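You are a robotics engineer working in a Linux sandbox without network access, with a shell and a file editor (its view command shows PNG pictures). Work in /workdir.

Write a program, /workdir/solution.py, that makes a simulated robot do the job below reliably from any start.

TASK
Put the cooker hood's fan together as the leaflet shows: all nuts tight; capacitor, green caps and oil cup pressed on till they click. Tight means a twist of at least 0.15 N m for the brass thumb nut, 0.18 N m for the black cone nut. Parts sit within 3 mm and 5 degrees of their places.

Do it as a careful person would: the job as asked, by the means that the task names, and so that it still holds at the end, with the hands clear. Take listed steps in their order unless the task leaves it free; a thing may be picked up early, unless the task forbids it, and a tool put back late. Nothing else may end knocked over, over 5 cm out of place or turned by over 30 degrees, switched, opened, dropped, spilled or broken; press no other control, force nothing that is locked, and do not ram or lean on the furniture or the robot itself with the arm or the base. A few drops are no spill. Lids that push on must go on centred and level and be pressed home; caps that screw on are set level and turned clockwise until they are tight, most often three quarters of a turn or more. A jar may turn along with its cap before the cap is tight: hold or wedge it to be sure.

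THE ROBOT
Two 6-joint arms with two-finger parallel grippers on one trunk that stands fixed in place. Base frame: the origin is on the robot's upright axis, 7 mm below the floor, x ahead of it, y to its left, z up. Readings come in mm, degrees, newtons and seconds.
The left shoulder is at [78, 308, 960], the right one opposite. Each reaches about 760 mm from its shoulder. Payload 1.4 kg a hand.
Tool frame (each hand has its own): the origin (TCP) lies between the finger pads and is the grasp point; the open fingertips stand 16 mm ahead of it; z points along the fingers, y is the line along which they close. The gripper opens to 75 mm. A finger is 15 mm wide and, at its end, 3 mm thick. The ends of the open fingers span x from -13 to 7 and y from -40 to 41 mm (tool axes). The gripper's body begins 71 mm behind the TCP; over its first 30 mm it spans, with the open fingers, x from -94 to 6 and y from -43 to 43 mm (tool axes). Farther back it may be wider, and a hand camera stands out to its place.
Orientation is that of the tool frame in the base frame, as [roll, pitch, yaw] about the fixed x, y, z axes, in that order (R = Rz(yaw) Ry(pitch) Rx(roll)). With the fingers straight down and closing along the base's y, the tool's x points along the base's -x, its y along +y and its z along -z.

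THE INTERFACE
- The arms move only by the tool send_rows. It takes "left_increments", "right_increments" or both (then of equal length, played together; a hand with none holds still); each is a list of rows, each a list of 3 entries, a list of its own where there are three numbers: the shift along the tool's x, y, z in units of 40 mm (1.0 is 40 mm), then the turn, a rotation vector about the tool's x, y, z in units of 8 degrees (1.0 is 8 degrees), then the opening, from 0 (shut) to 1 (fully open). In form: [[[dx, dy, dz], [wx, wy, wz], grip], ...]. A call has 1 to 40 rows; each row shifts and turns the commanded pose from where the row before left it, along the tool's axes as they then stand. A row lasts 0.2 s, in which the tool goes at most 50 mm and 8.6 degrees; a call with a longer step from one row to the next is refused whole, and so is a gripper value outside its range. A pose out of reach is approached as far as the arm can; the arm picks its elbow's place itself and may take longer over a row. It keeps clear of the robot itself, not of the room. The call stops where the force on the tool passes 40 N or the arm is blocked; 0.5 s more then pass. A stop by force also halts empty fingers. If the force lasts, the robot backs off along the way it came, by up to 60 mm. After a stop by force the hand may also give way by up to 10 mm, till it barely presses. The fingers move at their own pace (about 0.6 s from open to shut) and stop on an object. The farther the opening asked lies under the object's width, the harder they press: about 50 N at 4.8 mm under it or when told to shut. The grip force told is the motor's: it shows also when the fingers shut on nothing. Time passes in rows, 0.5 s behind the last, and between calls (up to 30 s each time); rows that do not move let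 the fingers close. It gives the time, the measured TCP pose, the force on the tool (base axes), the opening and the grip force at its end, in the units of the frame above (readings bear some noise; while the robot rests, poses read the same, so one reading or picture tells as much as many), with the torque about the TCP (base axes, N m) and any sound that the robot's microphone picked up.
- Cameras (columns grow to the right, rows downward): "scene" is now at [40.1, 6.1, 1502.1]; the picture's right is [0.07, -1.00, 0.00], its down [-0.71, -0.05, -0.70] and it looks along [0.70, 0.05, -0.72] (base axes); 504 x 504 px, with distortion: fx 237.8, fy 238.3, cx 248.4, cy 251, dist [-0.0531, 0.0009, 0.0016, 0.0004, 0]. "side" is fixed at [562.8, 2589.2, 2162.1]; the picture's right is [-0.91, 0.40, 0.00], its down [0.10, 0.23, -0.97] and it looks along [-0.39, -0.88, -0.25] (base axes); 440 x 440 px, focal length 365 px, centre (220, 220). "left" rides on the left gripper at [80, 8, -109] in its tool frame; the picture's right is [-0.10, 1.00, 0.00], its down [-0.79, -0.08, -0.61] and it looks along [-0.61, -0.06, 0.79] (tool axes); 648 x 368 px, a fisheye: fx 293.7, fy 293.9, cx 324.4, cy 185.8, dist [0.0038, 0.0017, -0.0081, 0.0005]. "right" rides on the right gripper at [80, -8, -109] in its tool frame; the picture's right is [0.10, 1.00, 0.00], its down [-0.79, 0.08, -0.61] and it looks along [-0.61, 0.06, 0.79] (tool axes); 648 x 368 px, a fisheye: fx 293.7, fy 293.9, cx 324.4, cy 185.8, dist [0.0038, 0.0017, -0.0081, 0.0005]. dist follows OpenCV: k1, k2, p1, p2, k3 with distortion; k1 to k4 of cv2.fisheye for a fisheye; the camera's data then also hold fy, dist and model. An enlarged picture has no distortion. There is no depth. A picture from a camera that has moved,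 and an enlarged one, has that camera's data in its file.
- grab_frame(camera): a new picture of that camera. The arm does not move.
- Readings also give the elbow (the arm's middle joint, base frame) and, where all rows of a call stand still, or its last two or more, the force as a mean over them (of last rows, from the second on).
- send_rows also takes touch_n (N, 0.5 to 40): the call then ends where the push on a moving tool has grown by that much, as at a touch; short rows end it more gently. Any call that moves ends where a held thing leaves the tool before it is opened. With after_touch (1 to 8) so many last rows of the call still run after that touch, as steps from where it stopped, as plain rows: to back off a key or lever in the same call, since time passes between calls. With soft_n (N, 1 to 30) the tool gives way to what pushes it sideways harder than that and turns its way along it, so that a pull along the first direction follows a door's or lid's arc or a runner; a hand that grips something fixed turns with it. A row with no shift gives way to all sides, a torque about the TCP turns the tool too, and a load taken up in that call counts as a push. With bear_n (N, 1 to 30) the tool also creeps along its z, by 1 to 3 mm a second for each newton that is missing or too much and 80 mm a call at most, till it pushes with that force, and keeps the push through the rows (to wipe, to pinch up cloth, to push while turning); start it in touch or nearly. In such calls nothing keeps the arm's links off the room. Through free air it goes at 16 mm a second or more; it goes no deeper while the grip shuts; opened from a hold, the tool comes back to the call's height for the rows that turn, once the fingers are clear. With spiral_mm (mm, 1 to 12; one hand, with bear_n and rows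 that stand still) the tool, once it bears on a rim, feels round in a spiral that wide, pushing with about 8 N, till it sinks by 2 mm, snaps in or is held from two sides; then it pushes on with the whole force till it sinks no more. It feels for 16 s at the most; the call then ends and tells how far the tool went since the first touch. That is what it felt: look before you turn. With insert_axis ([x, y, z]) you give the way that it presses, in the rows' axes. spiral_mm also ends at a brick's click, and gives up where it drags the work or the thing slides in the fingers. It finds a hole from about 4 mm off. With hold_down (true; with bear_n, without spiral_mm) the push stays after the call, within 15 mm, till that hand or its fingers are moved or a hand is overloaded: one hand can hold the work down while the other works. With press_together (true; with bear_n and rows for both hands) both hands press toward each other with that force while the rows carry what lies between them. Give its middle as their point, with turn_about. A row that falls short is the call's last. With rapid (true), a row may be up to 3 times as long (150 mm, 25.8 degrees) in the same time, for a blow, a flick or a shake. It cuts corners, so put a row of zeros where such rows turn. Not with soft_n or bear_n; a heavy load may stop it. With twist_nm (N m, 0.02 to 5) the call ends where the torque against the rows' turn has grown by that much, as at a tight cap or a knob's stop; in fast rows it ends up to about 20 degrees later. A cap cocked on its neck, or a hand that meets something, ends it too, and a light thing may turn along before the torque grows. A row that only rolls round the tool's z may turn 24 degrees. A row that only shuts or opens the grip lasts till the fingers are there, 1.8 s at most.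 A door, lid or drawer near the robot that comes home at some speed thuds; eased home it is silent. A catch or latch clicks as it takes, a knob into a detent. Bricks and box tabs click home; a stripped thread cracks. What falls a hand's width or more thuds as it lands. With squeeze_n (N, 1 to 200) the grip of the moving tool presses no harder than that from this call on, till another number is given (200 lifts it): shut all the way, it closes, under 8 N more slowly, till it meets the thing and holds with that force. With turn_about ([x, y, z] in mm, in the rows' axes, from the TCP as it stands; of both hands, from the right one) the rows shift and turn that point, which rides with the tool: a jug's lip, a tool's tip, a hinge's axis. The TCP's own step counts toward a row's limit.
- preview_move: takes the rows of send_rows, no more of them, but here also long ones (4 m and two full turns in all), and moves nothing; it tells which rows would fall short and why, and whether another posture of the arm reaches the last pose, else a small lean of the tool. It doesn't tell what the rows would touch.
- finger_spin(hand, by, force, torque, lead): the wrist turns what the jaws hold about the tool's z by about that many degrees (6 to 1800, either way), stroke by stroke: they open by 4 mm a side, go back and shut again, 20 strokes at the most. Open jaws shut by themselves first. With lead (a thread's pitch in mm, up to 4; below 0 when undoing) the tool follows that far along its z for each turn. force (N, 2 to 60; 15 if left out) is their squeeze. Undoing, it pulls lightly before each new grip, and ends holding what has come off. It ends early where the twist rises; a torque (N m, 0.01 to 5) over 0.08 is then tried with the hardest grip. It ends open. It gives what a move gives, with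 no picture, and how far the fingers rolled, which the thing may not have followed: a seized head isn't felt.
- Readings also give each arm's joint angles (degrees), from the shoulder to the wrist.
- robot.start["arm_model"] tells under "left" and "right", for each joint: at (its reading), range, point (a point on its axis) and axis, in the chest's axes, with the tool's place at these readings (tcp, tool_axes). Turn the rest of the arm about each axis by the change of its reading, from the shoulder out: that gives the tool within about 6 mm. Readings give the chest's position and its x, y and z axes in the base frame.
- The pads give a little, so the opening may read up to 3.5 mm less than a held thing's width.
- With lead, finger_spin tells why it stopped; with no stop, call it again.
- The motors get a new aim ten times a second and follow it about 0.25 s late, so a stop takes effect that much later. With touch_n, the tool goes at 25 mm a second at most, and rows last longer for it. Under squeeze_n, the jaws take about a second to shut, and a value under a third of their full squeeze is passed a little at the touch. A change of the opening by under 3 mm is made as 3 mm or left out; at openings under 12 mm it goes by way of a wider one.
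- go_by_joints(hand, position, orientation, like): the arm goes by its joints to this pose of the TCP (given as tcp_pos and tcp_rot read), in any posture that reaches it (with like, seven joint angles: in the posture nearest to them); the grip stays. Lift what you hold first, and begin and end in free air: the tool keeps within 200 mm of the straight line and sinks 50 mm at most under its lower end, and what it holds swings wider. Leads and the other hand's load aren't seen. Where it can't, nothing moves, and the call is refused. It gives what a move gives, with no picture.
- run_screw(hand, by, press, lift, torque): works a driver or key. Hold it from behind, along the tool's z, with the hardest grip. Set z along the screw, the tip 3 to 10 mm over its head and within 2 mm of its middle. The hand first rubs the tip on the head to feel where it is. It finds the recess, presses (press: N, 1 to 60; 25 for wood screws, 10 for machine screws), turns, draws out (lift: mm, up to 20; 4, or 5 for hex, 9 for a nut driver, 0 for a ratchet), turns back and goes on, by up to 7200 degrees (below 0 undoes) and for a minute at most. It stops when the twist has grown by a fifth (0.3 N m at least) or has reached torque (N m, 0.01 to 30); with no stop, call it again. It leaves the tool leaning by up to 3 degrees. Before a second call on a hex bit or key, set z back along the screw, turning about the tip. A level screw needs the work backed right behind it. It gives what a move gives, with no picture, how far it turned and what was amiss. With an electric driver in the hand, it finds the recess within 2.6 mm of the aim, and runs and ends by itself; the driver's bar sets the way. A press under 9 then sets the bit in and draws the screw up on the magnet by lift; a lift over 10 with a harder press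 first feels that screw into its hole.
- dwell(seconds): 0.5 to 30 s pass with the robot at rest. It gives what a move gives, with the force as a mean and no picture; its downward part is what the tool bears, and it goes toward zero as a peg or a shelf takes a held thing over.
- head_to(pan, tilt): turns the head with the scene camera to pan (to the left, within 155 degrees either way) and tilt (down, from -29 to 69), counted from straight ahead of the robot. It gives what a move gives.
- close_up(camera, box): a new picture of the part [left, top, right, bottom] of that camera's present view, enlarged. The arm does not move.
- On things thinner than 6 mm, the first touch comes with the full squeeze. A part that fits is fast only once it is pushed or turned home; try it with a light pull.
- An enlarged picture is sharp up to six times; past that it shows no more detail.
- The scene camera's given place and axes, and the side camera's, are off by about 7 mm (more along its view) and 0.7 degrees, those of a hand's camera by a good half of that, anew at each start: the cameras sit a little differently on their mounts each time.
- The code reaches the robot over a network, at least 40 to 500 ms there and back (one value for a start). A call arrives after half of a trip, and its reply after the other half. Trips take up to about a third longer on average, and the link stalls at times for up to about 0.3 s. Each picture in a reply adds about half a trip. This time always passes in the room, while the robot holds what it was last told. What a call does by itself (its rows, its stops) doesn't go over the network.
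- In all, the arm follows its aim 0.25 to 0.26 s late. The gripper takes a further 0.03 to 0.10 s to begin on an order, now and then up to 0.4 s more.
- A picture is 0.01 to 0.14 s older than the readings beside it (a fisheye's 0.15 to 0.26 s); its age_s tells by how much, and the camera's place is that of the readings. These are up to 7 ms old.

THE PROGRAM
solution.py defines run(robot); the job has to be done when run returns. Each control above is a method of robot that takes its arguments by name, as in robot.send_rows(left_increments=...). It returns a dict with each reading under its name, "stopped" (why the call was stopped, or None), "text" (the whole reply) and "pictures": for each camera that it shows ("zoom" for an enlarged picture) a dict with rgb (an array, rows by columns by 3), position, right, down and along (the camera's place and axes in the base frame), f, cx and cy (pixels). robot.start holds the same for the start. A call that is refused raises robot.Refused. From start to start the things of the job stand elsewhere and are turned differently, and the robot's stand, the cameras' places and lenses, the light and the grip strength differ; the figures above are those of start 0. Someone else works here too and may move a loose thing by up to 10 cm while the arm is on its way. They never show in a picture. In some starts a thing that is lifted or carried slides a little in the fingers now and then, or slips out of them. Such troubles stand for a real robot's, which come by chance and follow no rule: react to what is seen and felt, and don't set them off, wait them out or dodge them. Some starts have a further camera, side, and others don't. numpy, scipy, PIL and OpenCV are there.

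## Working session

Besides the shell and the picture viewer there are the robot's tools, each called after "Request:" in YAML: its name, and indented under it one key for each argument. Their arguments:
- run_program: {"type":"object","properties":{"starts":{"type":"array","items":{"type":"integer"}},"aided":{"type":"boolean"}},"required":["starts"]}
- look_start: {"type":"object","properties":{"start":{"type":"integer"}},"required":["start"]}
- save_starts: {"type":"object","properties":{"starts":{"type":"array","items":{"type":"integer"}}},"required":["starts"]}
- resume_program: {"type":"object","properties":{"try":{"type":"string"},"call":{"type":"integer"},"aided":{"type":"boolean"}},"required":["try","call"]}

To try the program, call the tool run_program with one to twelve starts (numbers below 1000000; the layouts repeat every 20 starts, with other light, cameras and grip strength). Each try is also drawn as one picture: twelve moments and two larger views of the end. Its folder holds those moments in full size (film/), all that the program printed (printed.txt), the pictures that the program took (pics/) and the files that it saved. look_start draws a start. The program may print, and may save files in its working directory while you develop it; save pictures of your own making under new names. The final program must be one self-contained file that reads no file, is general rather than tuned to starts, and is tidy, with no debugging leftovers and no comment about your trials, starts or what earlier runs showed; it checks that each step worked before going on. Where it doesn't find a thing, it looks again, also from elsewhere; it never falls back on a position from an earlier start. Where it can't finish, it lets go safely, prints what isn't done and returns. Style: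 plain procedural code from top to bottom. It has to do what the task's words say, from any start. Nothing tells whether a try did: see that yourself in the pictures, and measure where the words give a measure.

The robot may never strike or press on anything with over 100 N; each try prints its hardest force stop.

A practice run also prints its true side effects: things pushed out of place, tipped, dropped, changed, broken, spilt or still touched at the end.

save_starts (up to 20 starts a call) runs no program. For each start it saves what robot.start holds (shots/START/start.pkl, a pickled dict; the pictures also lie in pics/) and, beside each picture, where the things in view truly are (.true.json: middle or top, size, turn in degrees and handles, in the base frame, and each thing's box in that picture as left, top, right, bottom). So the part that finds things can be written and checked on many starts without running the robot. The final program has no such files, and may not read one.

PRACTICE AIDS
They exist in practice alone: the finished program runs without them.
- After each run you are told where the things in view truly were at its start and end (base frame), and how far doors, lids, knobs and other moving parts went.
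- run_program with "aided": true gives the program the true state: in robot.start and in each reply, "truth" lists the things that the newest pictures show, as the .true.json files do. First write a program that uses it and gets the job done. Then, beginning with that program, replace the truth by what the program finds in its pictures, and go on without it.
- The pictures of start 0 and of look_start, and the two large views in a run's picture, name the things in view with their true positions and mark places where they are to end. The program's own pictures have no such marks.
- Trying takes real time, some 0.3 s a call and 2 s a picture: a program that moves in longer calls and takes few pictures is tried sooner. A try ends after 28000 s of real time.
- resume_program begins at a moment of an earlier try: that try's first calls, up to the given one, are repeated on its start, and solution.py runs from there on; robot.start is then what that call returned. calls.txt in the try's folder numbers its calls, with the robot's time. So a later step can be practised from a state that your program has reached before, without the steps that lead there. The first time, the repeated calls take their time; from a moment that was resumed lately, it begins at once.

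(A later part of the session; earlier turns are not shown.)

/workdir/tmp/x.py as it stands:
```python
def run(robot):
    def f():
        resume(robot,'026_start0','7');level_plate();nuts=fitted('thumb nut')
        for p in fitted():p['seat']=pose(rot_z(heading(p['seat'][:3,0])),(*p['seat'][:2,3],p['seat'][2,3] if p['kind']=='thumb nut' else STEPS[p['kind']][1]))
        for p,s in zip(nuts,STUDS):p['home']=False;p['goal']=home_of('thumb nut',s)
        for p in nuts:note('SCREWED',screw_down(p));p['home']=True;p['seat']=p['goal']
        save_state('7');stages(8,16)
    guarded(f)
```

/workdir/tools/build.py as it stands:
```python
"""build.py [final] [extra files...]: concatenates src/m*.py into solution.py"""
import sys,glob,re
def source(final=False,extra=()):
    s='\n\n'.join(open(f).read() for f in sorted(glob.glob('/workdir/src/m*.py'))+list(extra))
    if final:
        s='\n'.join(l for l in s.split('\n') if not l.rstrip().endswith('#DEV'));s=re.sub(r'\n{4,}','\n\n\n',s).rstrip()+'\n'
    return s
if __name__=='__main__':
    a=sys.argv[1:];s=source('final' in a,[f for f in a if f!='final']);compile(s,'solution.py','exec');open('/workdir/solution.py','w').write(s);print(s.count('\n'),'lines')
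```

```bash
cd /workdir && cat src/m8b_seat.py src/m8c_screw.py
```

```text
# ------------------------------------------------------------- seating a part

# The leaflet's steps: the kind, its places on the plate, its height over the table
# when it is home, and its height when it first meets what it goes on.
STEPS = {'capacitor': ([(89.7, -85)], 12, 22.5), 'rubber mount': (STUDS, 12, 37.6), 'motor': ([AXIS], 24, 37.6),
         'thumb nut': (STUDS, 28, 37.6), 'spacer': ([AXIS], 58, 97), 'impeller': ([AXIS], 70, 97),
         'cone nut': ([AXIS], 88, 97), 'housing': ([AXIS], 14, 27.6), 'green cap': (POSTS, 122, 131.6),
         'grease guard': ([AXIS], 127.5, 136), 'oil cup': ([AXIS], 155, 169.5)}
CLICKING = ('capacitor', 'green cap', 'oil cup')
SCREWED = {'thumb nut': 0.15, 'cone nut': 0.18}      # the twist, in N m, that counts as tight
CENTRED_ON = {'spacer': 'motor', 'impeller': 'motor', 'cone nut': 'motor', 'grease guard': 'housing',
              'oil cup': 'grease guard'}
MATING_RING = {'motor': (62, 0), 'housing': (100, 104), 'grease guard': (49, 0)}    # radius and height


def fitted(kind=None):
    return [part for part in things() if 'seat' in part and kind in (None, part['kind'])]


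def home_of(kind, place):
    """A part's place in the plate's frame."""
    if kind in CENTRED_ON:
        place = fitted(CENTRED_ON[kind])[0]['seat'][:2, 3]
    return pose(np.eye(3), (*place, STEPS[kind][1]))


def over(seat, height):
    """The pose above a seat at this height over the table."""
    return WORLD['plate']['pose'] @ pose(seat[:3, :3], (*seat[:2, 3], height))


def approach_height(kind, seat):
    """The height at which a part clears all that stands round its place."""
    standing = np.vstack([apply(part.get('seat', np.eye(4)), SHAPES[part['kind']]['skin'])
                          for part in [WORLD['plate']] + fitted()])
    near = np.hypot(*(standing - seat[:3, 3]).T[:2]) < SHAPES[kind]['girth'] + 8
    return standing[near, 2].max() + 16


def placings(hand, kind, home):
    """The cost and the azimuth on the plate of the best way to seat a part in each class of grasp."""
    top = approach_height(kind, home)
    frames = [over(home, height) for height in np.linspace(home[2, 3], top, 3 + int((top - home[2, 3]) / 45))]
    points = obstacles(near=frames[1][:3, 3] + 60 * UP)
    best = {}
    for grasp in grasps_of(kind, UPRIGHT_TILTS):
        azimuth, tilt, side = grasp
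        grip = grasp_pose(kind, grasp)
        cost = posture_cost(hand, [frame @ grip for frame in frames], open_width(kind, grasp) - 3, points, 1.5)
        if cost is not None:
            cost += abs(tilt - 12) * (1 if kind in CLICKING else 0.5)
            key = azimuth % YAW_PERIOD.get(kind, 15), tilt, side
            best[key] = min(best.get(key, (math.inf,)), (cost, azimuth))
    return best


def best_transfer(part, frame, ways):
    """The best hand and grasp with which a part goes from frame straight to its seat, or None."""
    options = []
    for hand in SIDE:
        for cost, grasp in picks(hand, part, frame, {key[1] for key in ways[hand]}):
            key = grasp[0] % YAW_PERIOD.get(part['kind'], 15), *grasp[1:]
            if key in ways[hand]:
                options.append((cost + ways[hand][key][0], hand, grasp, ways[hand][key][1] - grasp[0]))
    return min(options, default=None)


def sight_assembly(hand, view, doubt, *but):
    """Measures where the plate, with all that is on it, lies as this hand sees it."""
    plate = WORLD['plate']
    parts = [part for part in fitted() if part['home'] and all(part is not other for other in but)]
    model = model_of('plate') + [(SHAPES[part['kind']], part['seat']) for part in parts]
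    blockers = blockers_for(hand, plate, *parts)
    found = fit(view, model, plate['pose'], doubt, blockers, widths=(5, 3, 2, 1.3, 1))
    note('assembly', view['n'], found['score'], difference(found['pose'], plate['pose']))  #DEV
    DEV['assembly'] = (model, found['pose'], blockers)  #DEV
    if found['score'] > 0.35:
        plate['pose'], plate['doubt'] = found['pose'], found['doubt']
    return found['score'] > 0.35


def level_plate():
    frame = WORLD['plate']['pose']
    WORLD['plate']['pose'] = pose(rot_z(heading(frame[:3, 0])), (*frame[:2, 3], WORLD['table']))


def sight_widely(hand, *but):
    """A first, wide look at the assembly from a new posture."""
    level_plate()
    top = max([part['seat'][2, 3] for part in fitted()], default=0)
    view = photograph(hand, apply(WORLD['plate']['pose'], (10 + 0.6 * top) * UP), 200)
    seen = sight_assembly(hand, view, spread(2, 2, 1, 0.3, 0.3, 0.5), *but)
    show(view, 'wide', DEV['assembly'])  #DEV
    return seen


def sight_joint(hand, sway=0.4):
    """Looks at the held part and at its place together."""
    view = photograph_load(hand)
    sight_assembly(hand, view, WORLD['plate']['doubt'] + spread(*[sway] * 3, *[sway / 6] * 3))
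    sight_load(hand, view)
    show(view, 'joint', DEV['assembly'], (model_of(ARM[hand]['part']['kind']), tool_now(hand) @ ARM[hand]['hold']))  #DEV


def misfit(hand, seat):
    """The shift that takes the held part's holes to the tips that go into them, and the turn."""
    kind = ARM[hand]['part']['kind']
    ring = pose(np.eye(3), MATING_RING.get(kind, (0, 0))[1] * UP)
    here, goal = tool_now(hand) @ ARM[hand]['hold'] @ ring, over(seat, STEPS[kind][2]) @ ring
    error = difference(goal, here)
    if kind not in YAW_PERIOD:
        error[3:] = vector_of(swing(here[:3, 2], goal[:3, 2]))
    return error


def mating_point(hand):
    """The middle of the held part's holes, in the tool's frame."""
    return apply(ARM[hand]['hold'], MATING_RING.get(ARM[hand]['part']['kind'], (0, 0))[1] * UP)


def shift_load(hand, step, speed=6):
    tool = tool_now(hand)
    return glide(hand, shifted(turned_about(tool, apply(tool, mating_point(hand)), rotation_of(step[3:])), step[:3]), speed)


def aiming_step(hand, seat, offset):
    """By how much a turn of the shoulder joint alone would miss the place, and the joint step that mends it."""
    kind = ARM[hand]['part']['kind']
    radius = MATING_RING.get(kind, (20,))[0]
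    error = misfit(hand, seat)
    gap, hover = -error[2], 2.5 + radius * math.radians(length(error[3:5]) + tilt_of(seat))
    arc = jacobian(hand, ARM[hand]['q'], mating_point(hand))[:3, 1]
    error[:3] -= arc * error[2] / arc[2] - offset
    yaw_lever = radius * (kind in YAW_PERIOD)
    step = correction(hand, error, mating_point(hand), yaw_lever)
    step[1] += (hover - gap) / arc[2]
    step[1] *= not -1.8 < step[1] * arc[2] < 1
    return math.hypot(*error[:2], yaw_lever * math.radians(error[5]), max(0, gap - hover - 2.5)), step


def line_up(hand, seat, offset):
    """Nudges the held part till it hovers in line with its place, as the camera confirms."""
    for look in range(4):
        for _ in range(5):
            miss, step = aiming_step(hand, seat, offset)
            if miss < 0.3 + 0.1 * look:
                break
            nudge(hand, np.clip(step, -2.5, 2.5))
        sight_joint(hand)
        note('lined up', look, aiming_step(hand, seat, offset)[0], misfit(hand, seat))  #DEV
        if aiming_step(hand, seat, offset)[0] < 0.45 + 0.1 * look:
            break


def land(hand, seat, depth):
    """Lowers the part with the shoulder joint alone, so that the other joints keep their aim."""
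    arm = ARM[hand]
    rest, shoulder_joint = at_rest(hand, arm['q']), np.eye(6)[1]
    turn = (misfit(hand, seat)[2] - depth) / jacobian(hand, arm['q'], mating_point(hand))[2, 1] + 0.8
    send(hand, [rest + shoulder_joint * (drag(hand, arm['q'])[1] + turn * t) for t in np.linspace(0, 1, 8)])


def hover_over(hand, seat, offset):
    """Brings the held part square over its place, and tells whether it got there."""
    sight_joint(hand)
    for hover in (30, 8, 8):
        error = misfit(hand, seat)
        if -error[2] > hover + 6 or hover == 8 and (length(error[3:5]) > 1.2 or length(error[:2]) > 4):
            shift_load(hand, error + np.r_[hover * UP + offset, 0, 0, 0], 10)
            if -error[2] > hover + 15:
                sight_widely(hand)
    sight_joint(hand, 0.8)
    if not is_holding(hand) or length(misfit(hand, seat)[3:5]) > 6:
        return False
    line_up(hand, seat, offset)
    return True


def slip_on(hand, seat, offset):
    """Lands the held part on its stud, shaft or rim, and tells whether it went on."""
    kind = ARM[hand]['part']['kind']
    if not hover_over(hand, seat, offset):
        return False
    land(hand, seat, 2 if kind in SCREWED else 5)
    sight_joint(hand, 1.2)
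    error = misfit(hand, seat)
    note('LANDED', kind, DEV['n'], error, ARM[hand]['force'])  #DEV
    return error[2] > (1.3 if kind in SCREWED else 2.5) and length(error[:2]) < 2.5


def wedge_in(hand, seat, offset):
    """Dips a corner of the capacitor into its socket, slides it into the socket's corner and rights it there."""
    axes = over(seat, 0)[:3, :2]
    signs = np.where((shoulder(hand) - over(seat, 0)[:3, 3]) @ axes > 0, 1, -1)
    along, across = (axes * signs).T
    leaning = pose(rotation_of((-8 * signs[1], 5 * signs[0], 0)) @ seat[:3, :3], seat[:3, 3])
    if not hover_over(hand, leaning, offset - 2.5 * (along + across)):
        return False
    land(hand, leaning, 1)
    push(hand, *[a * along + b * across for a, b in ((2, 2), (3.5, 3.5), (5, 1), (1, 5), (2, 2))])
    sight_joint(hand, 1.2)
    tool, before = tool_now(hand), misfit(hand, seat)
    corner = min(apply(tool @ ARM[hand]['hold'], SHAPES['capacitor']['skin']), key=lambda point: point[2])
    if length(before[:2]) < 3:
        bear_along(hand, turned_about(tool, corner, rotation_of(before[3:])), 1.8 * (along + across) - 2 * UP, 1)
        push(hand, -5 * UP)
        sight_joint(hand, 1.5)
    error = misfit(hand, seat)
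    note('LANDED capacitor', DEV['n'], before, error, ARM[hand]['force'])  #DEV
    return error[2] - before[2] > 2.2 and length(error[:2]) < 3


def engage(hand, seat):
    """Gets the held part started on its place, in a few tries round it."""
    start = wedge_in if ARM[hand]['part']['kind'] == 'capacitor' else slip_on
    for attempt in range(6):
        if start(hand, seat, 0.25 * attempt * rot_z(137 * attempt)[:, 0] * (attempt > 1)):
            return True
        if not is_holding(hand):
            break
        rise(hand, max(misfit(hand, seat)[2], 0) + 6, 6)
    return False


def push_home(hand, seat):
    """Lowers the held part to its seat and presses it down, till it clicks if it is to click."""
    kind, clicks = ARM[hand]['part']['kind'], WORLD['clicks']
    _, home, entry = STEPS[kind]
    shift_load(hand, misfit(hand, seat) * (0, 0, 1, 1, 1, 0) + np.r_[(home - entry) * UP, 0, 0, 0], 5)
    for force in (8, 14, 20, 26, 31) if kind in CLICKING else (5,):
        push(hand, -force * UP)
        note('bear', force, ARM[hand]['force'], misfit(hand, seat), ARM[hand]['width'])  #DEV
        if WORLD['clicks'] > clicks:
            break
    relax(hand)


def sight_seat(hand, part, sway):
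    """Measures how a part sits on the assembly, and tells whether it is there at all."""
    kind = part['kind']
    view, blockers = photograph(hand, middle_of(part), 1.1 * SHAPES[kind]['size'] + 20), blockers_for(hand, part)
    sight_assembly(hand, view, WORLD['plate']['doubt'] + spread(*[sway] * 3, *[sway / 5] * 3), part)
    expected = over(part['goal'], part['seat'][2, 3])
    found = fit(view, model_of(kind), expected, spread(0.3, 0.3, 3, 2, 2, 1), blockers, widths=(7, 4, 2.5, 1.5, 1))
    show(view, 'seat %.2f' % found['score'], DEV['assembly'], (model_of(kind), found['pose'], blockers))  #DEV
    note('SEAT', kind, view['n'], found['score'], (invert(WORLD['plate']['pose']) @ found['pose'])[:3, 3], tilt_of(found['pose']))  #DEV
    if found['score'] > 0.4:
        part['seat'] = invert(WORLD['plate']['pose']) @ found['pose']
    return found['score'] > 0.4


def measure_seat(hand, part):
    return sight_widely(hand, part) and sight_seat(hand, part, 0.1)


def is_centred(part):
    error = difference(part['seat'], part['goal'])
    return length(error[:2]) < 2 and length(error[3:]) < 4


def is_home(part):
    return is_centred(part) and part['seat'][2, 3] - part['goal'][2, 3] < 1.6


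def leave_on(hand, seat):
    """Presses the held part home, unless it is to be screwed, and lets go of it."""
    part, clicks = ARM[hand]['part'], WORLD['clicks']
    if part['kind'] in SCREWED:
        relax(hand)
    else:
        push_home(hand, seat)
    let_go(hand, 18 if part['kind'] == 'housing' else 9)
    proud = max((part['pose'] - WORLD['plate']['pose'] @ seat)[2, 3], 0)
    part.update(goal=seat, seat=shifted(seat, proud * UP), home=False, clicked=WORLD['clicks'] > clicks)
    rise(hand, 25)


def put_on(hand, seat):
    """Carries the held part to its seat, puts it on and lets go; tells whether it went on."""
    height = approach_height(ARM[hand]['part']['kind'], seat)
    save_state('held%d' % DEV['calls'])  #DEV
    above = joints_for(hand, over(seat, height) @ invert(ARM[hand]['hold']), -3)
    if above is None or not (travel(hand, above) and is_holding(hand) and sight_widely(hand) and engage(hand, seat)):
        return False
    leave_on(hand, seat)
    return True
# ------------------------------------------------------------------ screwing

def turning_pose(part, height, azimuth, tilt):
    return over(pose(np.eye(3), part['goal'][:3, 3]), height) @ grasp_pose(part['kind'], (azimuth, tilt, 0))


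def widest_stroke(part):
    """The hand, the tilt and the falling azimuths of the longest clear clockwise stroke on a nut."""
    kind = part['kind']
    points, strokes = obstacles(part, near=middle_of(part) + 60 * UP), []
    points = points[points[:, 2] > WORLD['table'] + STEPS[kind][1] + 2]
    for hand, tilt in itertools.product(SIDE, (15, 9, 21, 3, 27, 33, 39)):
        run, roll = [], 0
        for azimuth in range(720, 0, -8):
            tools = [turning_pose(part, STEPS[kind][1] + extra, azimuth, tilt) for extra in (0, 8, 25)]
            if posture_cost(hand, tools, GRIPS[kind][0] + 12, points, 6) is None:
                run = []
                continue
            last, roll = roll, joints_for(hand, tools[0])[5]
            run = run * int(abs(roll - last) < 30) + [azimuth]
            strokes.append((8 * len(run) - 3 * abs(tilt - 15) * min(1, len(run) / 20), hand, tilt, run))
    if not strokes:
        raise RuntimeError('no hand can turn the %s' % kind)
    return max(strokes)[1:]


def sweep(hand, tools, opening, turn, **options):
    """Works the jaws, then takes the tool through these poses by so many degrees a row."""
    arm = ARM[hand]
    arm['opening'] = opening
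    corners = [q for q in (joints_for(hand, tool, -5) for tool in tools[1:]) if q is not None]
    path = paced(hand, [arm['q']] + corners, 40, turn)
    aims = leading_aims(hand, path)
    return send(hand, [arm['aim']] * 2 + aims + [aims[-1], at_rest(hand, path[-1])], squeeze_n=200, **options)


def screw_down(part):
    """Turns a nut clockwise, stroke by stroke, till it is down and twice in a row stops the hand by its twist."""
    kind = part['kind']
    width, home = GRIPS[kind][0], STEPS[kind][1]
    hand, tilt, azimuths = widest_stroke(part)
    note('STROKE', hand, tilt, azimuths[0], azimuths[-1])  #DEV
    arm, height, allowance, stops = ARM[hand], part['seat'][2, 3], np.zeros(3), 0
    arm['opening'] = width + 12
    above = joints_for(hand, turning_pose(part, height + 20, azimuths[0], tilt), -5)
    if above is None or not (travel(hand, above) and measure_seat(hand, part)):
        return False
    glide(hand, turning_pose(part, height, azimuths[0], tilt), 8)
    turns = (azimuths[0] - azimuths[-1]) / 360
    for stroke in range(int(14 / turns)):
        if stops or stroke % 4 == 0:
            if not sight_seat(hand, part, 1):
                break
            height = max(part['seat'][2, 3], home)
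            stops *= is_home(part)
        if stops == 2:
            break
        tools = [turning_pose(part, max(height + (azimuth - azimuths[0]) / 360, home), azimuth, tilt)
                 for azimuth in azimuths]
        trim(hand, tools[0], 1.8)
        sweep(hand, tools, 0, 2.5 if stops else 7.8, twist_nm=1.45 * SCREWED[kind])
        note('TURN', stroke, arm['width'], difference(tools[-1], tool_now(hand)), arm['torque'], WORLD['stop'])  #DEV
        stops = stops + 1 if 'twist' in WORLD['stop'] and arm['width'] > width - 4 else 0
        reached = min(range(len(tools)), key=lambda i: abs(difference(tools[i], tool_now(hand))[5]))
        height = max(height - turns * reached / len(tools), home)
        back = [turning_pose(part, height, azimuth, tilt) for azimuth in azimuths[max(reached, 1)::-1]]
        sweep(hand, [shifted(tool, allowance * i / len(back)) for i, tool in enumerate(back, 1)], width + 12, 7.8)
        allowance = np.clip(allowance + 0.6 * difference(back[-1], tool_now(hand))[:3], -5, 5)
        note('back', difference(back[-1], tool_now(hand)))  #DEV
    rise(hand, 25)
    return stops == 2
```

```bash
cd /workdir && cat src/m8d_plate.py src/m9_run.py; cat tools/lg.sh; python3 tools/build.py tmp/dv.py tmp/x.py
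```

```text
# ------------------------------------------------- pulling the plate within reach

def plate_track(handle, shift):
    """The poses through which the plate goes, turning as it trails, when this point of it is pulled."""
    frames = [WORLD['plate']['pose']]
    for _ in range(3):
        lever = frames[-1][:3, :2] @ handle
        turn = rot_z(math.degrees(np.cross(lever, shift / 3)[2] / (lever @ lever + 125 ** 2)))
        frames.append(shifted(turned_about(frames[-1], frames[-1][:3, 3] + lever, turn), shift / 3))
    return frames[1:]


def in_the_way(frames):
    """The loose parts that the plate would sweep on this track."""
    def is_near(part, frame, margin):
        points = apply(invert(frame) @ part['pose'], SHAPES[part['kind']]['skin'])
        return (np.abs(points) < PLATE_SLAB + margin)[:, :2].all(axis=1).any()

    return [part for part in WORLD['parts'] if any(is_near(part, *at) for at in zip(frames, (4, 8, 12)))]


def plate_cost(frame, margin):
    """How badly the plate lies there: far from the arms, askew, or close to a mat or the table's edge."""
    skin = SHAPES['plate']['skin']
    rim = apply(frame, skin[skin[:, 2] < 5])
    gaps = [(np.abs(apply(invert(mat), rim)) - corner)[:, :2].max(axis=1).min() for mat, corner in WORLD['mats']]
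    gaps.append(apply(invert(WORLD['bench']), rim)[:, 0].min() - WORLD['edge'])
    askew = (heading((invert(WORLD['bench']) @ frame)[:3, 0]) + 45) % 90 - 45
    strain = sum(max(0, length((frame[:3, 3] - shoulder(hand))[:2]) - 410) ** 2 for hand in SIDE) / 200
    return strain + sum(max(0, margin - gap) ** 2 for gap in gaps) / 2 + askew ** 2 / 10


def handle_grasp(handle, shift):
    """The best hand and pose of the tool, as low as can be, for a pull on a post or stud; or None."""
    options = []
    for height in (32, 45, 60) if handle in POSTS else (24,):
        point = apply(WORLD['plate']['pose'], (*handle, height))
        others, own = obstacles(WORLD['plate'], near=point), obstacles(near=point)
        for hand, azimuth, tilt in itertools.product(SIDE, AZIMUTHS, UPRIGHT_TILTS):
            axes = rot_z(azimuth) @ rot_y(-tilt) @ FINGERS_DOWN
            tools = [pose(axes, point - axes @ (PAD + back * UP)) for back in (0, 20, 40)]
            taking = posture_cost(hand, tools, 30, own, 6)
            leaving = taking and posture_cost(hand, [shifted(tool, shift) for tool in tools], 30, others, 6)
            if leaving:
                options.append((taking + leaving + height + 0.3 * abs(tilt - 36), hand, tools[0]))
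    return min(options, key=lambda option: option[0])[1:] if options else None


def pull_plate(handle, shift):
    """Slides the plate by one of its posts or studs; tells whether a hand could get at that."""
    plate, grasp = WORLD['plate'], handle_grasp(handle, shift)
    if grasp is None:
        return False
    hand, tool = grasp
    grip, backward = invert(plate['pose']) @ tool, pose(np.eye(3), -40 * UP)
    note('PULL', hand, grip[:3, 3], 180 - tilt_of(tool), shift, difference(plate_track(handle, shift)[-1], plate['pose'])); before = plate['pose']  #DEV
    ARM[hand]['opening'] = 30
    if not (travel(hand, joints_for(hand, tool @ backward)) and sight_widely(hand)):
        return False
    glide(hand, plate['pose'] @ grip)
    trim(hand, plate['pose'] @ grip)
    set_jaws(hand, 0)
    start = tool_now(hand)
    bear_along(hand, shifted(start, shift), 5 * unit(shift), 7)
    relax(hand)
    plate['pose'] = plate_track(handle, (tool_now(hand) - start)[:3, 3] * (1, 1, 0))[-1]
    set_jaws(hand, 30)
    glide(hand, tool_now(hand) @ backward)
    find_plate(hand, apply(plate['pose'], (*handle, 0)), 6)
    note('pulled', difference(plate['pose'], before))  #DEV
    return True


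def find_plate(hand, pivot, sway):
    """Finds the plate again after it has slid, and turned about a point."""
    plate = WORLD['plate']
    level_plate()
    view = photograph(hand, middle_of(plate), 220)
    model = model_of('plate') + [(SHAPES[part['kind']], part['seat']) for part in fitted()]
    blockers, doubt = blockers_for(hand, plate, *fitted()), spread(sway, sway, 1, 0.3, 0.3, 3)
    guesses = [align(view, model, turned_about(plate['pose'], pivot, rot_z(yaw)), doubt, blockers) for yaw in range(-30, 31, 2)]
    fits = [fit(view, model, guess, doubt, blockers, guess, (8, 5, 3.5, 2.5, 1.5, 1))
            for guess, _ in sorted(guesses, key=lambda guess: -guess[1])[:4]]
    found = max(fits, key=lambda other: other['score'])
    show(view, 'plate %.2f' % found['score'], (model, found['pose'], blockers))  #DEV
    note('find plate', view['n'], found['score'])  #DEV
    if found['score'] > 0.45:
        plate['pose'] = found['pose']
    return found['score'] > 0.45


def bring_plate():
    """Clears the plate's way and pulls it to where the hands can work on it from above."""
    shifts = [WORLD['bench'][:3, :2] @ (-depth, across) for depth in range(0, 121, 15) for across in range(-24, 25, 8)]
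    stuck, barred = [], []
    for _ in range(10):
        level_plate()
        frame = WORLD['plate']['pose']
        pulls = [(plate_cost(frame, 0) - 22, None, None, [])]
        for handle, shift in itertools.product(set(POSTS + STUDS) - set(barred), shifts):
            if length(shift) > 25 and angle_between(frame[:3, :2] @ handle, shift) < 70:
                track = plate_track(handle, shift)
                parts = in_the_way(track)
                cost = plate_cost(track[-1], 18) + 0.05 * length(shift) + sum(25 + 999 * (id(part) in stuck) for part in parts)
                pulls.append((cost, handle, shift, parts))
        _, handle, shift, parts = min(pulls, key=lambda pull: pull[0])
        if handle is None:
            break
        if parts:
            stuck += [] if move_away(parts[0]) else [id(parts[0])]
        elif not pull_plate(handle, shift):
            barred.append(handle)
# ---------------------------------------------------------------------- run

def wake(robot):
    """Sets up the records and takes both arms to their resting place."""
    WORLD.clear()
    WORLD.update(robot=robot, plate={'kind': 'plate'}, parts=[], mats=[], walls=np.zeros((0, 3)), clicks=0,
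                 random=np.random.default_rng(1))
    for hand in SIDE:
        ARM[hand] = {'calibration': CALIBRATION_GUESS, 'stiction': np.full((2, 6), 0.5), 'opening': 75, 'part': None}
    take_readings(robot.start)
    for hand in SIDE:
        go_by_joints(hand, *ARM[hand]['read'])
        if DEV.get('resume'): continue  #DEV
        swing_to(hand, np.r_[ARM[hand]['q'][0], HOME[1:]])
        swing_to(hand, HOME)


def next_loose(kind):
    """A loose part of this kind, looked for again if none is known."""
    for hands in ((), ('left', 'right')):
        if hands:
            take_stock(survey(hands))
        loose = [part for part in things() if part['kind'] == kind and 'seat' not in part]
        if loose:
            return min(loose, key=lambda part: (part.get('tries', 0) // 4, middle_of(part)[0]))
    raise RuntimeError('a %s was not found' % kind)


def put_aside(hand, grasp):
    """Sets down a part that cannot be seated in its present grasp."""
    part = ARM[hand]['part']
    target = setting_down(hand, part, grasp, 0, free_spots(part, [hand]), lambda frame: True)
    if target is not None:
        set_down(hand, target)
    if ARM[hand]['part']:
        raise RuntimeError('there is no room to set the %s down' % part['kind'])


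def fetch_and_put_on(kind, place):
    """Gets a part of this kind onto its place, standing it upright first if need be."""
    home = home_of(kind, place)
    for attempt in range(12):
        part = next_loose(kind)
        part['tries'] = part.get('tries', 0) + 1
        if not inspect(part):
            continue
        level_plate()
        ways = {hand: placings(hand, kind, home) for hand in SIDE}
        ease = {hand: min(ways[hand].values(), default=(999,))[0] for hand in SIDE}
        part['pose'] = levelled(part)
        plan = best_transfer(part, part['pose'], ways)
        note('PLAN', kind, plan, ease, time.process_time())  #DEV
        limit = min(ease.values()) + 45 + 12 * attempt
        if plan is None or plan[0] > limit:
            if regrasp(part, sorted(SIDE, key=ease.get), lambda at: (best_transfer(part, at, ways) or (999,))[0] < limit):
                continue
        if plan is None:
            make_room_for(part)
            continue
        _, hand, grasp, yaw = plan
        if pick(hand, part, grasp):
            if put_on(hand, home @ pose(rot_z(yaw))):
                return hand, part, grasp
            if is_holding(hand):
                put_aside(hand, grasp)
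    raise RuntimeError('a %s could not be put on' % kind)


def refit(hand, part, grasp):
    """Takes hold of a part that does not sit right, to press it again or to put it on anew."""
    only_press = part['kind'] in CLICKING and is_centred(part)
    part['pose'] = WORLD['plate']['pose'] @ part.pop('seat')
    if only_press and take_hold(hand, part, grasp):
        leave_on(hand, part['goal'])
    elif pick(hand, part, grasp) and not put_on(hand, part['goal']) and is_holding(hand):
        put_aside(hand, grasp)


def secure(hand, part, grasp):
    """Checks a part that was put on, and sees to it that it is home and fast; tells whether it is."""
    kind = part['kind']
    for _ in range(3):
        if 'seat' not in part or not measure_seat(hand, part):
            break
        if kind in SCREWED and is_centred(part):
            if screw_down(part):
                return True
            hand = widest_stroke(part)[0]
        elif is_home(part) and (part['clicked'] or kind not in CLICKING):
            return True
        else:
            refit(hand, part, grasp)
    return False


def mount(kind, place):
    """One step of the leaflet."""
    for _ in range(4):
        hand, part, grasp = fetch_and_put_on(kind, place)
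        if secure(hand, part, grasp):
            part.update(home=True, seat=shifted(part['goal'], (part['seat'] - part['goal'])[:3, 3] * (0.5, 0.5, 0)))
            return
        note('NOT SECURED', kind)  #DEV
        if 'seat' in part:
            look_again(hand, part)
    raise RuntimeError('a %s does not sit as it should' % kind)
# lg.sh RUN [from_call] : condensed log
grep -v -E " (sight (left|right|part)|candidate|assembly|load|misfit|at grasp|spot plate|nudge|calibrated|table) " /workdir/runs/$1/log.txt | awk -v f=${2:-0} -v t=${3:-99999} '($2+0>=f && $2+0<=t) || $1+0==0' | sed -E 's/np\.float64\(([0-9]+)\.[0-9]*\)/\1/g; s/ +/ /g; s/\[ /[/g' | grep -v '^ \[' | cut -c1-170
2361 lines
```

Request:
resume_program:
  try: "026_start0"
  call: 612

```text
start 0: the program ran to its end; ended at 2845 s after 977 calls; force stops 0; side effects: hf cone is still touched; picture: runs/032_start0/film.png
truly, at the start (base frame, mm): fan back plate middle [544.0, 72.0, 812.0], turned -88.0 degrees; fan motor middle [473.0, -179.0, 794.0], turned -84.0 degrees; rubber mount middle [342.0, 222.0, 753.0], turned -1.0 degrees; rubber mount middle [308.0, 516.0, 753.0], turned 102.0 degrees; rubber mount middle [396.0, 344.0, 763.0], turned 98.0 degrees; white shaft spacer middle [420.0, -320.0, 763.0], turned -28.0 degrees; fan impeller middle [618.0, -148.0, 778.0], turned 107.0 degrees; fan housing middle [526.0, 424.0, 818.0], turned -84.0 degrees; grease guard middle [686.0, -360.0, 778.0], turned -135.0 degrees; brass thumb nut middle [357.0, 481.0, 766.0], turned -172.0 degrees; brass thumb nut middle [444.0, 562.0, 756.0], turned -107.0 degrees; brass thumb nut middle [380.0, 442.0, 766.0], turned 92.0 degrees; black cone nut middle [416.0, -430.0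, 767.0], turned -109.0 degrees; green push cap middle [408.0, 195.0, 755.0], turned 5.0 degrees; green push cap middle [638.0, 298.0, 766.0], turned -145.0 degrees; green push cap middle [320.0, 377.0, 756.0], turned 121.0 degrees
truly, at the end (base frame, mm): fan back plate middle [459.0, 43.0, 812.0], turned -84.0 degrees; fan motor middle [474.0, 44.0, 808.0], turned -84.0 degrees; rubber mount middle [423.0, 92.0, 765.0], turned -28.0 degrees; rubber mount middle [434.0, -14.0, 765.0], turned 55.0 degrees; white shaft spacer middle [459.0, 42.0, 811.0], turned 30.0 degrees; fan impeller middle [459.0, 43.0, 838.0], turned 106.0 degrees; fan housing middle [526.0, 424.0, 818.0], turned -84.0 degrees; grease guard middle [686.0, -360.0, 778.0], turned -135.0 degrees; brass thumb nut middle [521.0, 49.0, 784.0], turned 121.0 degrees; brass thumb nut middle [434.0, -14.0, 784.0], turned 144.0 degrees; brass thumb nut middle [423.0, 93.0, 784.0], turned -81.0 degrees; black cone nut middle [461.0, 44.0, 859.0], turned 57.0 degrees; green push cap middle [408.0, 195.0, 755.0], turned 5.0 degrees; green push cap middle [320.0, 377.0, 756.0], turned 121.0 degrees; brown oil cup middle [539.0, -388.0, 772.0], turned 129.0 degrees; black capacitor middle [385.0, -56.0, 776.0], turned 96.0 degrees
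FAILED
```

```bash
cd /workdir; sh tools/lg.sh 032_start0 | grep -v -E " (back|residual) " | cut -c1-200 | head -150
```

```text
 950 0 STROKE left 21 464 392
 956 3 SEAT thumb nut 203 0.58 [0.08 62.25 34.35] 2.08
 959 5 SEAT thumb nut 204 0.56 [-0.05 61.84 34.44] 1.35
 966 8 TURN 0 21.6 [0.78 0.15 -1.31 0.15 0.08 -0.58] [-0.07 -0.07 0.04] 
 975 10 TURN 1 21.2 [1.88 -1.11 -0.07 -0.09 -0. -0.76] [-0.15 0.17 0.01] 
 984 12 TURN 2 21.2 [2.07 0.24 -0.54 0.23 0.11 -0.96] [-0.1 0.31 0.08] 
 994 15 TURN 3 21.7 [1.34 -0.21 0.79 0.25 0.05 -0.91] [-0.1 0. 0.09] 
 998 17 SEAT thumb nut 205 0.59 [-0.11 61.73 33.66] 1.18
1004 19 TURN 4 20.5 [1.18 -0.44 0.32 0.03 -0.13 -0.82] [-0.06 -0.01 0.04] 
1012 21 TURN 5 21.7 [0.98 0.94 0.59 0.55 0.15 -0.7 ] [-0.14 0.19 0.07] 
1021 23 TURN 6 20.5 [1.53 0.19 -0.32 0.15 0.21 -0.87] [-0.19 0.11 0.01] 
1030 25 TURN 7 21.6 [1.54 0.69 0.05 0.36 0.07 -0.92] [-0.15 0.17 0.04] 
1034 27 SEAT thumb nut 206 0.63 [-0.11 61.75 32.88] 1.11
1039 28 TURN 8 20.5 [0.04 1.58 -0.42 0.28 0.46 -0.68] [-0.2 0.17 -0.01] 
1048 30 TURN 9 21.5 [1.41 0.44 0.52 0.37 0.07 -0.83] [-0.12 0.13 0.04] 
1056 32 TURN 10 21.3 [0.34 -0.22 0.23 0.12 0.16 -0.84] [-0.16 0.18 0.01] 
1065 34 TURN 11 20.6 [1.39 -0.67 -0.29 -0.1 -0.06 -0.84] [-0.09 0.2 0.05] 
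1069 36 SEAT thumb nut 207 0.59 [-0.28 61.71 32.12] 1.08
1074 37 TURN 12 21.8 [0.45 1.06 0.61 0.28 0.16 -1.01] [-0.03 0.17 0.1 ] 
1083 39 TURN 13 20.5 [1.33 0.07 0.15 -0.13 -0.03 -0.87] [-0.2 0.14 0.02] 
1092 41 TURN 14 21.6 [1.2 0.35 0.15 0.05 -0.05 -1.05] [-0.07 0.27 0.04] 
1101 43 TURN 15 20.5 [1.5 0.31 0.9 -0.16 -0.09 -0.83] [-0.09 0.07 0.03] 
1105 45 SEAT thumb nut 208 0.58 [-0.15 61.63 31.42] 1.19
1110 46 TURN 16 21.7 [1.77 -0.37 0. 0.14 -0.07 -0.66] [-0.09 0.14 0. ] 
1125 52 TURN 17 20.5 [3.18 -1.69 3.73 -0.65 -0.4 -0.72] [0.04 0.05 0.06] 
1133 54 TURN 18 21.7 [1.25 -0.09 0.72 0.05 0.05 -0.99] [-0.05 0.25 0.03] 
1144 57 TURN 19 20.5 [1.94 -0.08 0.6 -0.3 -0.13 -0.96] [-0.18 0.16 0.03] 
1148 59 SEAT thumb nut 209 0.59 [-0.21 61.52 30.75] 0.99
1152 60 TURN 20 21.6 [1.12 -0.45 1.56 -0.42 -0.24 -1. ] [-0.09 0.22 0.05] 
1166 66 TURN 21 20.5 [1.87 -1.19 1.42 -0.85 -0.27 -0.81] [-0.15 0.14 0.04] 
1174 68 TURN 22 21.6 [0.46 0.21 0.45 -0. 0.02 -0.97] [-0.14 0.15 0.02] 
1183 70 TURN 23 20.6 [1.6 -0.77 0.87 -0.77 -0.04 -0.78] [0.07 0.02 -0.01] 
1187 72 SEAT thumb nut 210 0.6 [-0.08 61.53 30.03] 1.11
1192 73 TURN 24 21.7 [1.7 -0.41 0.32 -0.48 -0.15 -0.57] [-0.02 0.14 -0.02] 
1201 75 TURN 25 20.5 [0.05 1.89 -0.76 -0.01 0.38 -0.98] [-0.06 0.09 0.01] 
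1211 77 TURN 26 21.6 [1.45 -0.43 0.72 -0.71 -0.36 -0.59] [0.06 -0.06 0.05] 
1224 83 TURN 27 21.1 [1.26 -0.34 2.01 -0.75 -0.24 -1.04] [-0.14 0.07 0. ] 
1228 85 SEAT thumb nut 211 0.58 [-0.02 61.79 29.11] 1.16
1233 86 TURN 28 21.2 [0.72 0.94 -0.89 -0.45 -0.09 -1.07] [-0.09 0.29 0.06] 
1242 88 TURN 29 21.6 [1.28 0.48 0.1 -0.63 -0.16 -0.99] [-0.14 0.16 0.02] 
1251 90 TURN 30 20.6 [1.51 -0.46 -0.01 -0.67 -0.26 -1.07] [0.05 -0.08 0.05] 
1259 93 REPLY left ['stopped in row 7 (left hand): the torque grew by the amount asked; the commanded pose is now the measured one']
1260 94 TURN 31 21.8 [1.02 0.59 -0.21 -0.45 0.38 -52.48] [-0.17 -0.07 -0.03] stopped in row 7 (left hand): the torque grew by the amount asked; the commanded pose is now 
1263 96 SEAT thumb nut 212 0.58 [-0.22 61.85 28.53] 1.77
1270 101 REPLY left ['stopped in row 4 (left hand): the torque grew by the amount asked; the commanded pose is now the measured one']
1271 102 TURN 32 20.7 [0.27 3.53 -3.83 0.57 -0.67 -70.4 ] [0.16 -0.09 0.1 ] stopped in row 4 (left hand): the torque grew by the amount asked; the commanded pose is now t
1277 105 REPLY left ['stopped in row 5 (left hand): the torque grew by the amount asked; the commanded pose is now the measured one']
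1278 106 TURN 33 20.6 [1.3 3.66 -0.11 0.69 -0.88 -70.06] [0.34 -0.07 0.12] stopped in row 5 (left hand): the torque grew by the amount asked; the commanded pose is now th
1282 108 REPLY left ['stopped in row 5 (left hand): the torque grew by the amount asked; the commanded pose is now the measured one']
1283 109 TURN 34 20.4 [0.49 3.21 -0.57 0.8 0.16 -69.24] [0.09 0.1 0.02] stopped in row 5 (left hand): the torque grew by the amount asked; the commanded pose is now the m
1292 115 REPLY left ['stopped in row 5 (left hand): the torque grew by the amount asked; the commanded pose is now the measured one']
1293 116 TURN 35 20.4 [2.59 3.86 0.95 0.32 -0.6 -68.48] [0.18 0.12 -0.01] stopped in row 5 (left hand): the torque grew by the amount asked; the commanded pose is now the
1295 118 SEAT thumb nut 213 0.53 [-0.02 61.93 28.51] 1.63
1298 119 REPLY left ['stopped in row 5 (left hand): the torque grew by the amount asked; the commanded pose is now the measured one']
1299 120 TURN 36 20.4 [1.79 3.06 0.71 0.15 0.24 -67.13] [0.24 0.16 0.01] stopped in row 5 (left hand): the torque grew by the amount asked; the commanded pose is now the 
1303 122 REPLY left ['stopped in row 6 (left hand): the torque grew by the amount asked; the commanded pose is now the measured one']
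1304 123 TURN 37 20.4 [1.33 2.44 -0.43 0.51 0.29 -65.75] [0.17 0.02 -0.03] stopped in row 6 (left hand): the torque grew by the amount asked; the commanded pose is now th
1309 125 REPLY left ['stopped in row 6 (left hand): the torque grew by the amount asked; the commanded pose is now the measured one']
1310 126 TURN 38 20.4 [1.23 2.36 -0.19 0.41 0.27 -64.37] [0.13 0. -0.05] stopped in row 6 (left hand): the torque grew by the amount asked; the commanded pose is now the 
1318 131 REPLY left ['stopped in row 6 (left hand): the torque grew by the amount asked; the commanded pose is now the measured one']
1318 132 TURN 39 20.4 [2.47 2.59 -0.16 0.22 0.11 -63. ] [-0.17 0.11 0.07] stopped in row 6 (left hand): the torque grew by the amount asked; the commanded pose is now the
1321 134 SEAT thumb nut 214 0.56 [-0.01 61.82 28.54] 1.27
1325 136 REPLY left ['stopped in row 6 (left hand): the torque grew by the amount asked; the commanded pose is now the measured one']
1326 137 TURN 40 20.4 [1.98 2.94 0.09 0.31 0.08 -61.91] [0.03 0.12 0.01] stopped in row 6 (left hand): the torque grew by the amount asked; the commanded pose is now the 
1332 140 REPLY left ['stopped in row 6 (left hand): the torque grew by the amount asked; the commanded pose is now the measured one']
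1333 141 TURN 41 20.3 [-1.23 1.76 0.21 0.37 0.55 -61.26] [0.12 -0.02 0.05] stopped in row 6 (left hand): the torque grew by the amount asked; the commanded pose is now th
1338 143 REPLY left ['stopped in row 6 (left hand): the torque grew by the amount asked; the commanded pose is now the measured one']
1339 144 TURN 42 20.3 [-1.41 1.93 1.02 0.76 0.7 -60.75] [0.2 0.04 0.04] stopped in row 6 (left hand): the torque grew by the amount asked; the commanded pose is now the m
1344 146 REPLY left ['stopped in row 5 (left hand): the torque grew by the amount asked; the commanded pose is now the measured one']
1345 147 TURN 43 20.3 [-1.55 1.67 -1.23 0.31 0.97 -60.35] [-0.02 0.03 -0.02] stopped in row 5 (left hand): the torque grew by the amount asked; the commanded pose is now 
1347 149 SEAT thumb nut 215 0.55 [-0.06 61.94 28.51] 1.86
1350 150 REPLY left ['stopped in row 5 (left hand): the torque grew by the amount asked; the commanded pose is now the measured one']
1351 151 TURN 44 20.2 [-1.51 2.08 -0.05 0.34 0.83 -61.35] [0.02 0.02 -0.01] stopped in row 5 (left hand): the torque grew by the amount asked; the commanded pose is now t
1356 153 REPLY left ['stopped in row 5 (left hand): the torque grew by the amount asked; the commanded pose is now the measured one']
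1357 154 TURN 45 20.4 [1.43 2.47 -0.69 -0.02 -0.08 -60.87] [0.09 0. -0.03] stopped in row 5 (left hand): the torque grew by the amount asked; the commanded pose is now th
1362 156 REPLY left ['stopped in row 5 (left hand): the torque grew by the amount asked; the commanded pose is now the measured one']
1363 157 TURN 46 20.4 [1.36 2.28 0.04 -0.15 0.14 -61.29] [0.02 0. 0. ] stopped in row 5 (left hand): the torque grew by the amount asked; the commanded pose is now the me
1368 159 REPLY left ['stopped in row 6 (left hand): the torque grew by the amount asked; the commanded pose is now the measured one']
1369 160 TURN 47 20.5 [1.49 2.31 0.6 0.29 0.11 -59.81] [0.08 0. 0.04] stopped in row 6 (left hand): the torque grew by the amount asked; the commanded pose is now the mea
1371 162 SEAT thumb nut 216 0.56 [-0.06 61.92 28.5 ] 1.78
1374 163 REPLY left ['stopped in row 5 (left hand): the torque grew by the amount asked; the commanded pose is now the measured one']
1375 164 TURN 48 20.4 [1.5 1.78 -1.1 -0.22 0.31 -61.06] [0.05 -0.01 0.01] stopped in row 5 (left hand): the torque grew by the amount asked; the commanded pose is now the
1380 166 REPLY left ['stopped in row 5 (left hand): the torque grew by the amount asked; the commanded pose is now the measured one']
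1381 167 TURN 49 20.2 [-0.61 1.67 -0.25 0.12 0.73 -61.19] [0. 0.04 -0.03] stopped in row 5 (left hand): the torque grew by the amount asked; the commanded pose is now the
1386 169 REPLY left ['stopped in row 5 (left hand): the torque grew by the amount asked; the commanded pose is now the measured one']
1387 170 TURN 50 20.4 [1.84 2.17 0.22 -0.18 0.41 -60.81] [0.05 0.01 -0.02] stopped in row 5 (left hand): the torque grew by the amount asked; the commanded pose is now th
1392 172 REPLY left ['stopped in row 5 (left hand): the torque grew by the amount asked; the commanded pose is now the measured one']
1393 173 TURN 51 20.3 [-0.75 1.72 -0.37 0.3 0.74 -60.8 ] [0.16 0.15 0.03] stopped in row 5 (left hand): the torque grew by the amount asked; the commanded pose is now the
1396 175 SEAT thumb nut 217 0.58 [-0.1 61.91 28.5 ] 1.79
1398 176 REPLY left ['stopped in row 5 (left hand): the torque grew by the amount asked; the commanded pose is now the measured one']
1399 177 TURN 52 20.3 [-1.31 2.2 -0.44 0.22 0.82 -60.73] [0.08 0.02 0.02] stopped in row 5 (left hand): the torque grew by the amount asked; the commanded pose is now the
1405 179 REPLY left ['stopped in row 6 (left hand): the torque grew by the amount asked; the commanded pose is now the measured one']
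1406 180 TURN 53 20.3 [-0.91 2.29 1.11 0.26 0.66 -60.52] [0.13 0.15 0. ] stopped in row 6 (left hand): the torque grew by the amount asked; the commanded pose is now the 
1410 182 REPLY left ['stopped in row 5 (left hand): the torque grew by the amount asked; the commanded pose is now the measured one']
1411 183 TURN 54 20.4 [2.27 2.74 0.62 0.01 0.29 -61.08] [0.1 -0.01 -0.01] stopped in row 5 (left hand): the torque grew by the amount asked; the commanded pose is now the
1416 185 REPLY left ['stopped in row 6 (left hand): the torque grew by the amount asked; the commanded pose is now the measured one']
1417 186 TURN 55 20.3 [-1.21 2.22 -0.93 0.75 0.66 -60.5 ] [0.04 0.01 0.07] stopped in row 6 (left hand): the torque grew by the amount asked; the commanded pose is now th
1420 188 SEAT thumb nut 218 0.56 [-0.11 61.83 28.58] 1.77
1428 193 REPLY left ['stopped in row 6 (left hand): the torque grew by the amount asked; the commanded pose is now the measured one']
1429 194 TURN 56 20.5 [0.51 2.35 -0.38 0.54 0.27 -59.54] [0. 0.07 0.11] stopped in row 6 (left hand): the torque grew by the amount asked; the commanded pose is now the m
1434 196 REPLY left ['stopped in row 6 (left hand): the torque grew by the amount asked; the commanded pose is now the measured one']
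1435 197 TURN 57 20.3 [-1.39 1.94 1.4 0.57 0.81 -59.44] [0.01 -0.09 0.03] stopped in row 6 (left hand): the torque grew by the amount asked; the commanded pose is now the
1440 199 REPLY left ['stopped in row 6 (left hand): the torque grew by the amount asked; the commanded pose is now the measured one']
1441 200 TURN 58 20.5 [1.54 2.05 0.65 -0.06 0.04 -58.77] [0.22 -0.05 0.03] stopped in row 6 (left hand): the torque grew by the amount asked; the commanded pose is now th
1446 202 REPLY left ['stopped in row 5 (left hand): the torque grew by the amount asked; the commanded pose is now the measured one']
1447 203 TURN 59 20.4 [0.13 1.82 0.53 0.21 0.83 -60.72] [0.05 -0.01 -0.01] stopped in row 5 (left hand): the torque grew by the amount asked; the commanded pose is now th
1449 205 SEAT thumb nut 219 0.58 [-0.11 61.85 28.53] 1.5
1452 206 REPLY left ['stopped in row 6 (left hand): the torque grew by the amount asked; the commanded pose is now the measured one']
1453 207 TURN 60 20.3 [-1.11 2.03 1.2 0.74 0.66 -59.54] [0.06 0.08 0. ] stopped in row 6 (left hand): the torque grew by the amount asked; the commanded pose is now the m
1458 209 REPLY left ['stopped in row 6 (left hand): the torque grew by the amount asked; the commanded pose is now the measured one']
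1459 210 TURN 61 20.3 [-0.86 2.13 -0.67 0.73 0.67 -59.44] [0.28 0. 0.07] stopped in row 6 (left hand): the torque grew by the amount asked; the commanded pose is now the 
1464 212 REPLY left ['stopped in row 5 (left hand): the torque grew by the amount asked; the commanded pose is now the measured one']
1465 213 TURN 62 20.2 [-1.16 2.26 0.69 -0. 0.7 -60.09] [0. 0.01 0.02] stopped in row 5 (left hand): the torque grew by the amount asked; the commanded pose is now the mea
1470 215 REPLY left ['stopped in row 5 (left hand): the torque grew by the amount asked; the commanded pose is now the measured one']
1471 216 TURN 63 20.4 [1.9 2.76 0.13 -0.02 0.18 -59.98] [0.13 -0.01 0. ] stopped in row 5 (left hand): the torque grew by the amount asked; the commanded pose is now the 
1474 218 SEAT thumb nut 220 0.56 [-0.14 61.84 28.55] 1.81
1476 219 REPLY left ['stopped in row 6 (left hand): the torque grew by the amount asked; the commanded pose is now the measured one']
1478 220 TURN 64 20.3 [-1.22 1.54 -0.48 0.58 0.75 -59.12] [-0.01 0.01 0.02] stopped in row 6 (left hand): the torque grew by the amount asked; the commanded pose is now t
1482 222 REPLY left ['stopped in row 5 (left hand): the torque grew by the amount asked; the commanded pose is now the measured one']
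1483 223 TURN 65 20.2 [-1.06 1.93 0.46 0.21 0.89 -59.91] [0.11 0.05 0.01] stopped in row 5 (left hand): the torque grew by the amount asked; the commanded pose is now the
1488 225 REPLY left ['stopped in row 6 (left hand): the torque grew by the amount asked; the commanded pose is now the measured one']
1490 226 TURN 66 20.3 [-0.99 1.81 -1.49 0.16 0.86 -59.02] [0.1 0.1 0.02] stopped in row 6 (left hand): the torque grew by the amount asked; the commanded pose is now the 
1495 228 REPLY left ['stopped in row 7 (left hand): the torque grew by the amount asked; the commanded pose is now the measured one']
1496 229 TURN 67 20.4 [2.17 2.35 0.4 0.2 -0.11 -58.58] [0.07 0.01 -0.04] stopped in row 7 (left hand): the torque grew by the amount asked; the commanded pose is now the 
1499 231 SEAT thumb nut 221 0.56 [-0.12 61.73 28.64] 1.81
1503 232 REPLY left ['stopped in row 7 (left hand): the torque grew by the amount asked; the commanded pose is now the measured one']
1504 233 TURN 68 20.3 [-1.18 2.17 -0.43 0.79 0.8 -58.83] [0.31 -0.03 0.07] stopped in row 7 (left hand): the torque grew by the amount asked; the commanded pose is now th
1509 235 REPLY left ['stopped in row 6 (left hand): the torque grew by the amount asked; the commanded pose is now the measured one']
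1510 236 TURN 69 20.3 [0.4 2.38 -2.31 -0.08 0.23 -58.39] [-0.22 0.14 0.03] stopped in row 6 (left hand): the torque grew by the amount asked; the commanded pose is now th
1515 238 SCREWED False
1515 238 STROKE left 21 432 312
1519 241 SEAT thumb nut 223 0.58 [-53.53 -31.15 34.49] 1.38
1523 243 SEAT thumb nut 224 0.61 [-53.59 -31.1 34.14] 0.83
1531 246 TURN 0 21.4 [1.74 0.68 -0.45 -0.35 -0.37 -0.24] [0.03 -0.01 -0.01] 
1545 249 TURN 1 20.5 [0.84 -0.8 1.52 -0.83 -0.42 -0.7 ] [0.11 0.03 0.03] 
1557 252 TURN 2 21.6 [0.97 -0.94 0.27 -0.69 -0.21 -0.72] [0.1 0.08 0.05] 
1568 254 TURN 3 21.5 [0.65 -0.47 1.2 -0.76 -0.41 -0.16] [0.02 -0.01 -0.04] 
1573 256 SEAT thumb nut 225 0.58 [-53.62 -31.1 32.75] 0.99
1579 257 TURN 4 20.5 [0.53 -0.1 1.13 -0.6 -0.34 -0.52] [0.18 0.03 0.04] 
1590 259 TURN 5 21.6 [0.66 -0.01 -0.83 -0.51 -0.36 -0.65] [0.06 0.03 0.07] 
1605 265 TURN 6 21.4 [-0.05 -1.03 0.92 -0.89 -0.18 -0.39] [-0.01 -0.06 0.05] 
1618 269 TURN 7 20.3 [0.12 -0.02 -1.53 -0.83 -0.56 -0.48] [0.1 0.04 0.06] 
1624 271 SEAT thumb nut 226 0.58 [-53.57 -31.05 31.39] 1.26
1634 275 TURN 8 21.7 [-0.65 -1.59 0.74 -1.15 -0.15 -0.75] [0.12 -0.01 0.02] 
1646 278 TURN 9 21.5 [0.27 -0.8 1.36 -1.13 -0.48 -0.48] [0.02 -0.1 0.03] 
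1660 282 TURN 10 20.5 [0.57 -0.49 1.16 -0.86 -0.45 -0.42] [0.15 -0.08 0.05] 
1671 284 TURN 11 21.6 [0.68 -0.05 0.32 -0.64 -0.45 -0.68] [0.03 0.05 0.06] 
1676 286 SEAT thumb nut 227 0.62 [-53.58 -31.12 30.05] 0.88
1682 287 TURN 12 21.5 [0.1 -0.3 -1.11 -0.83 -0.21 -0.62] [-0.04 -0.04 0.01] 
1695 290 TURN 13 20.4 [-0.24 -0.74 -0.42 -1.01 -0.08 -0.59] [-0.01 0.07 0.05] 
```

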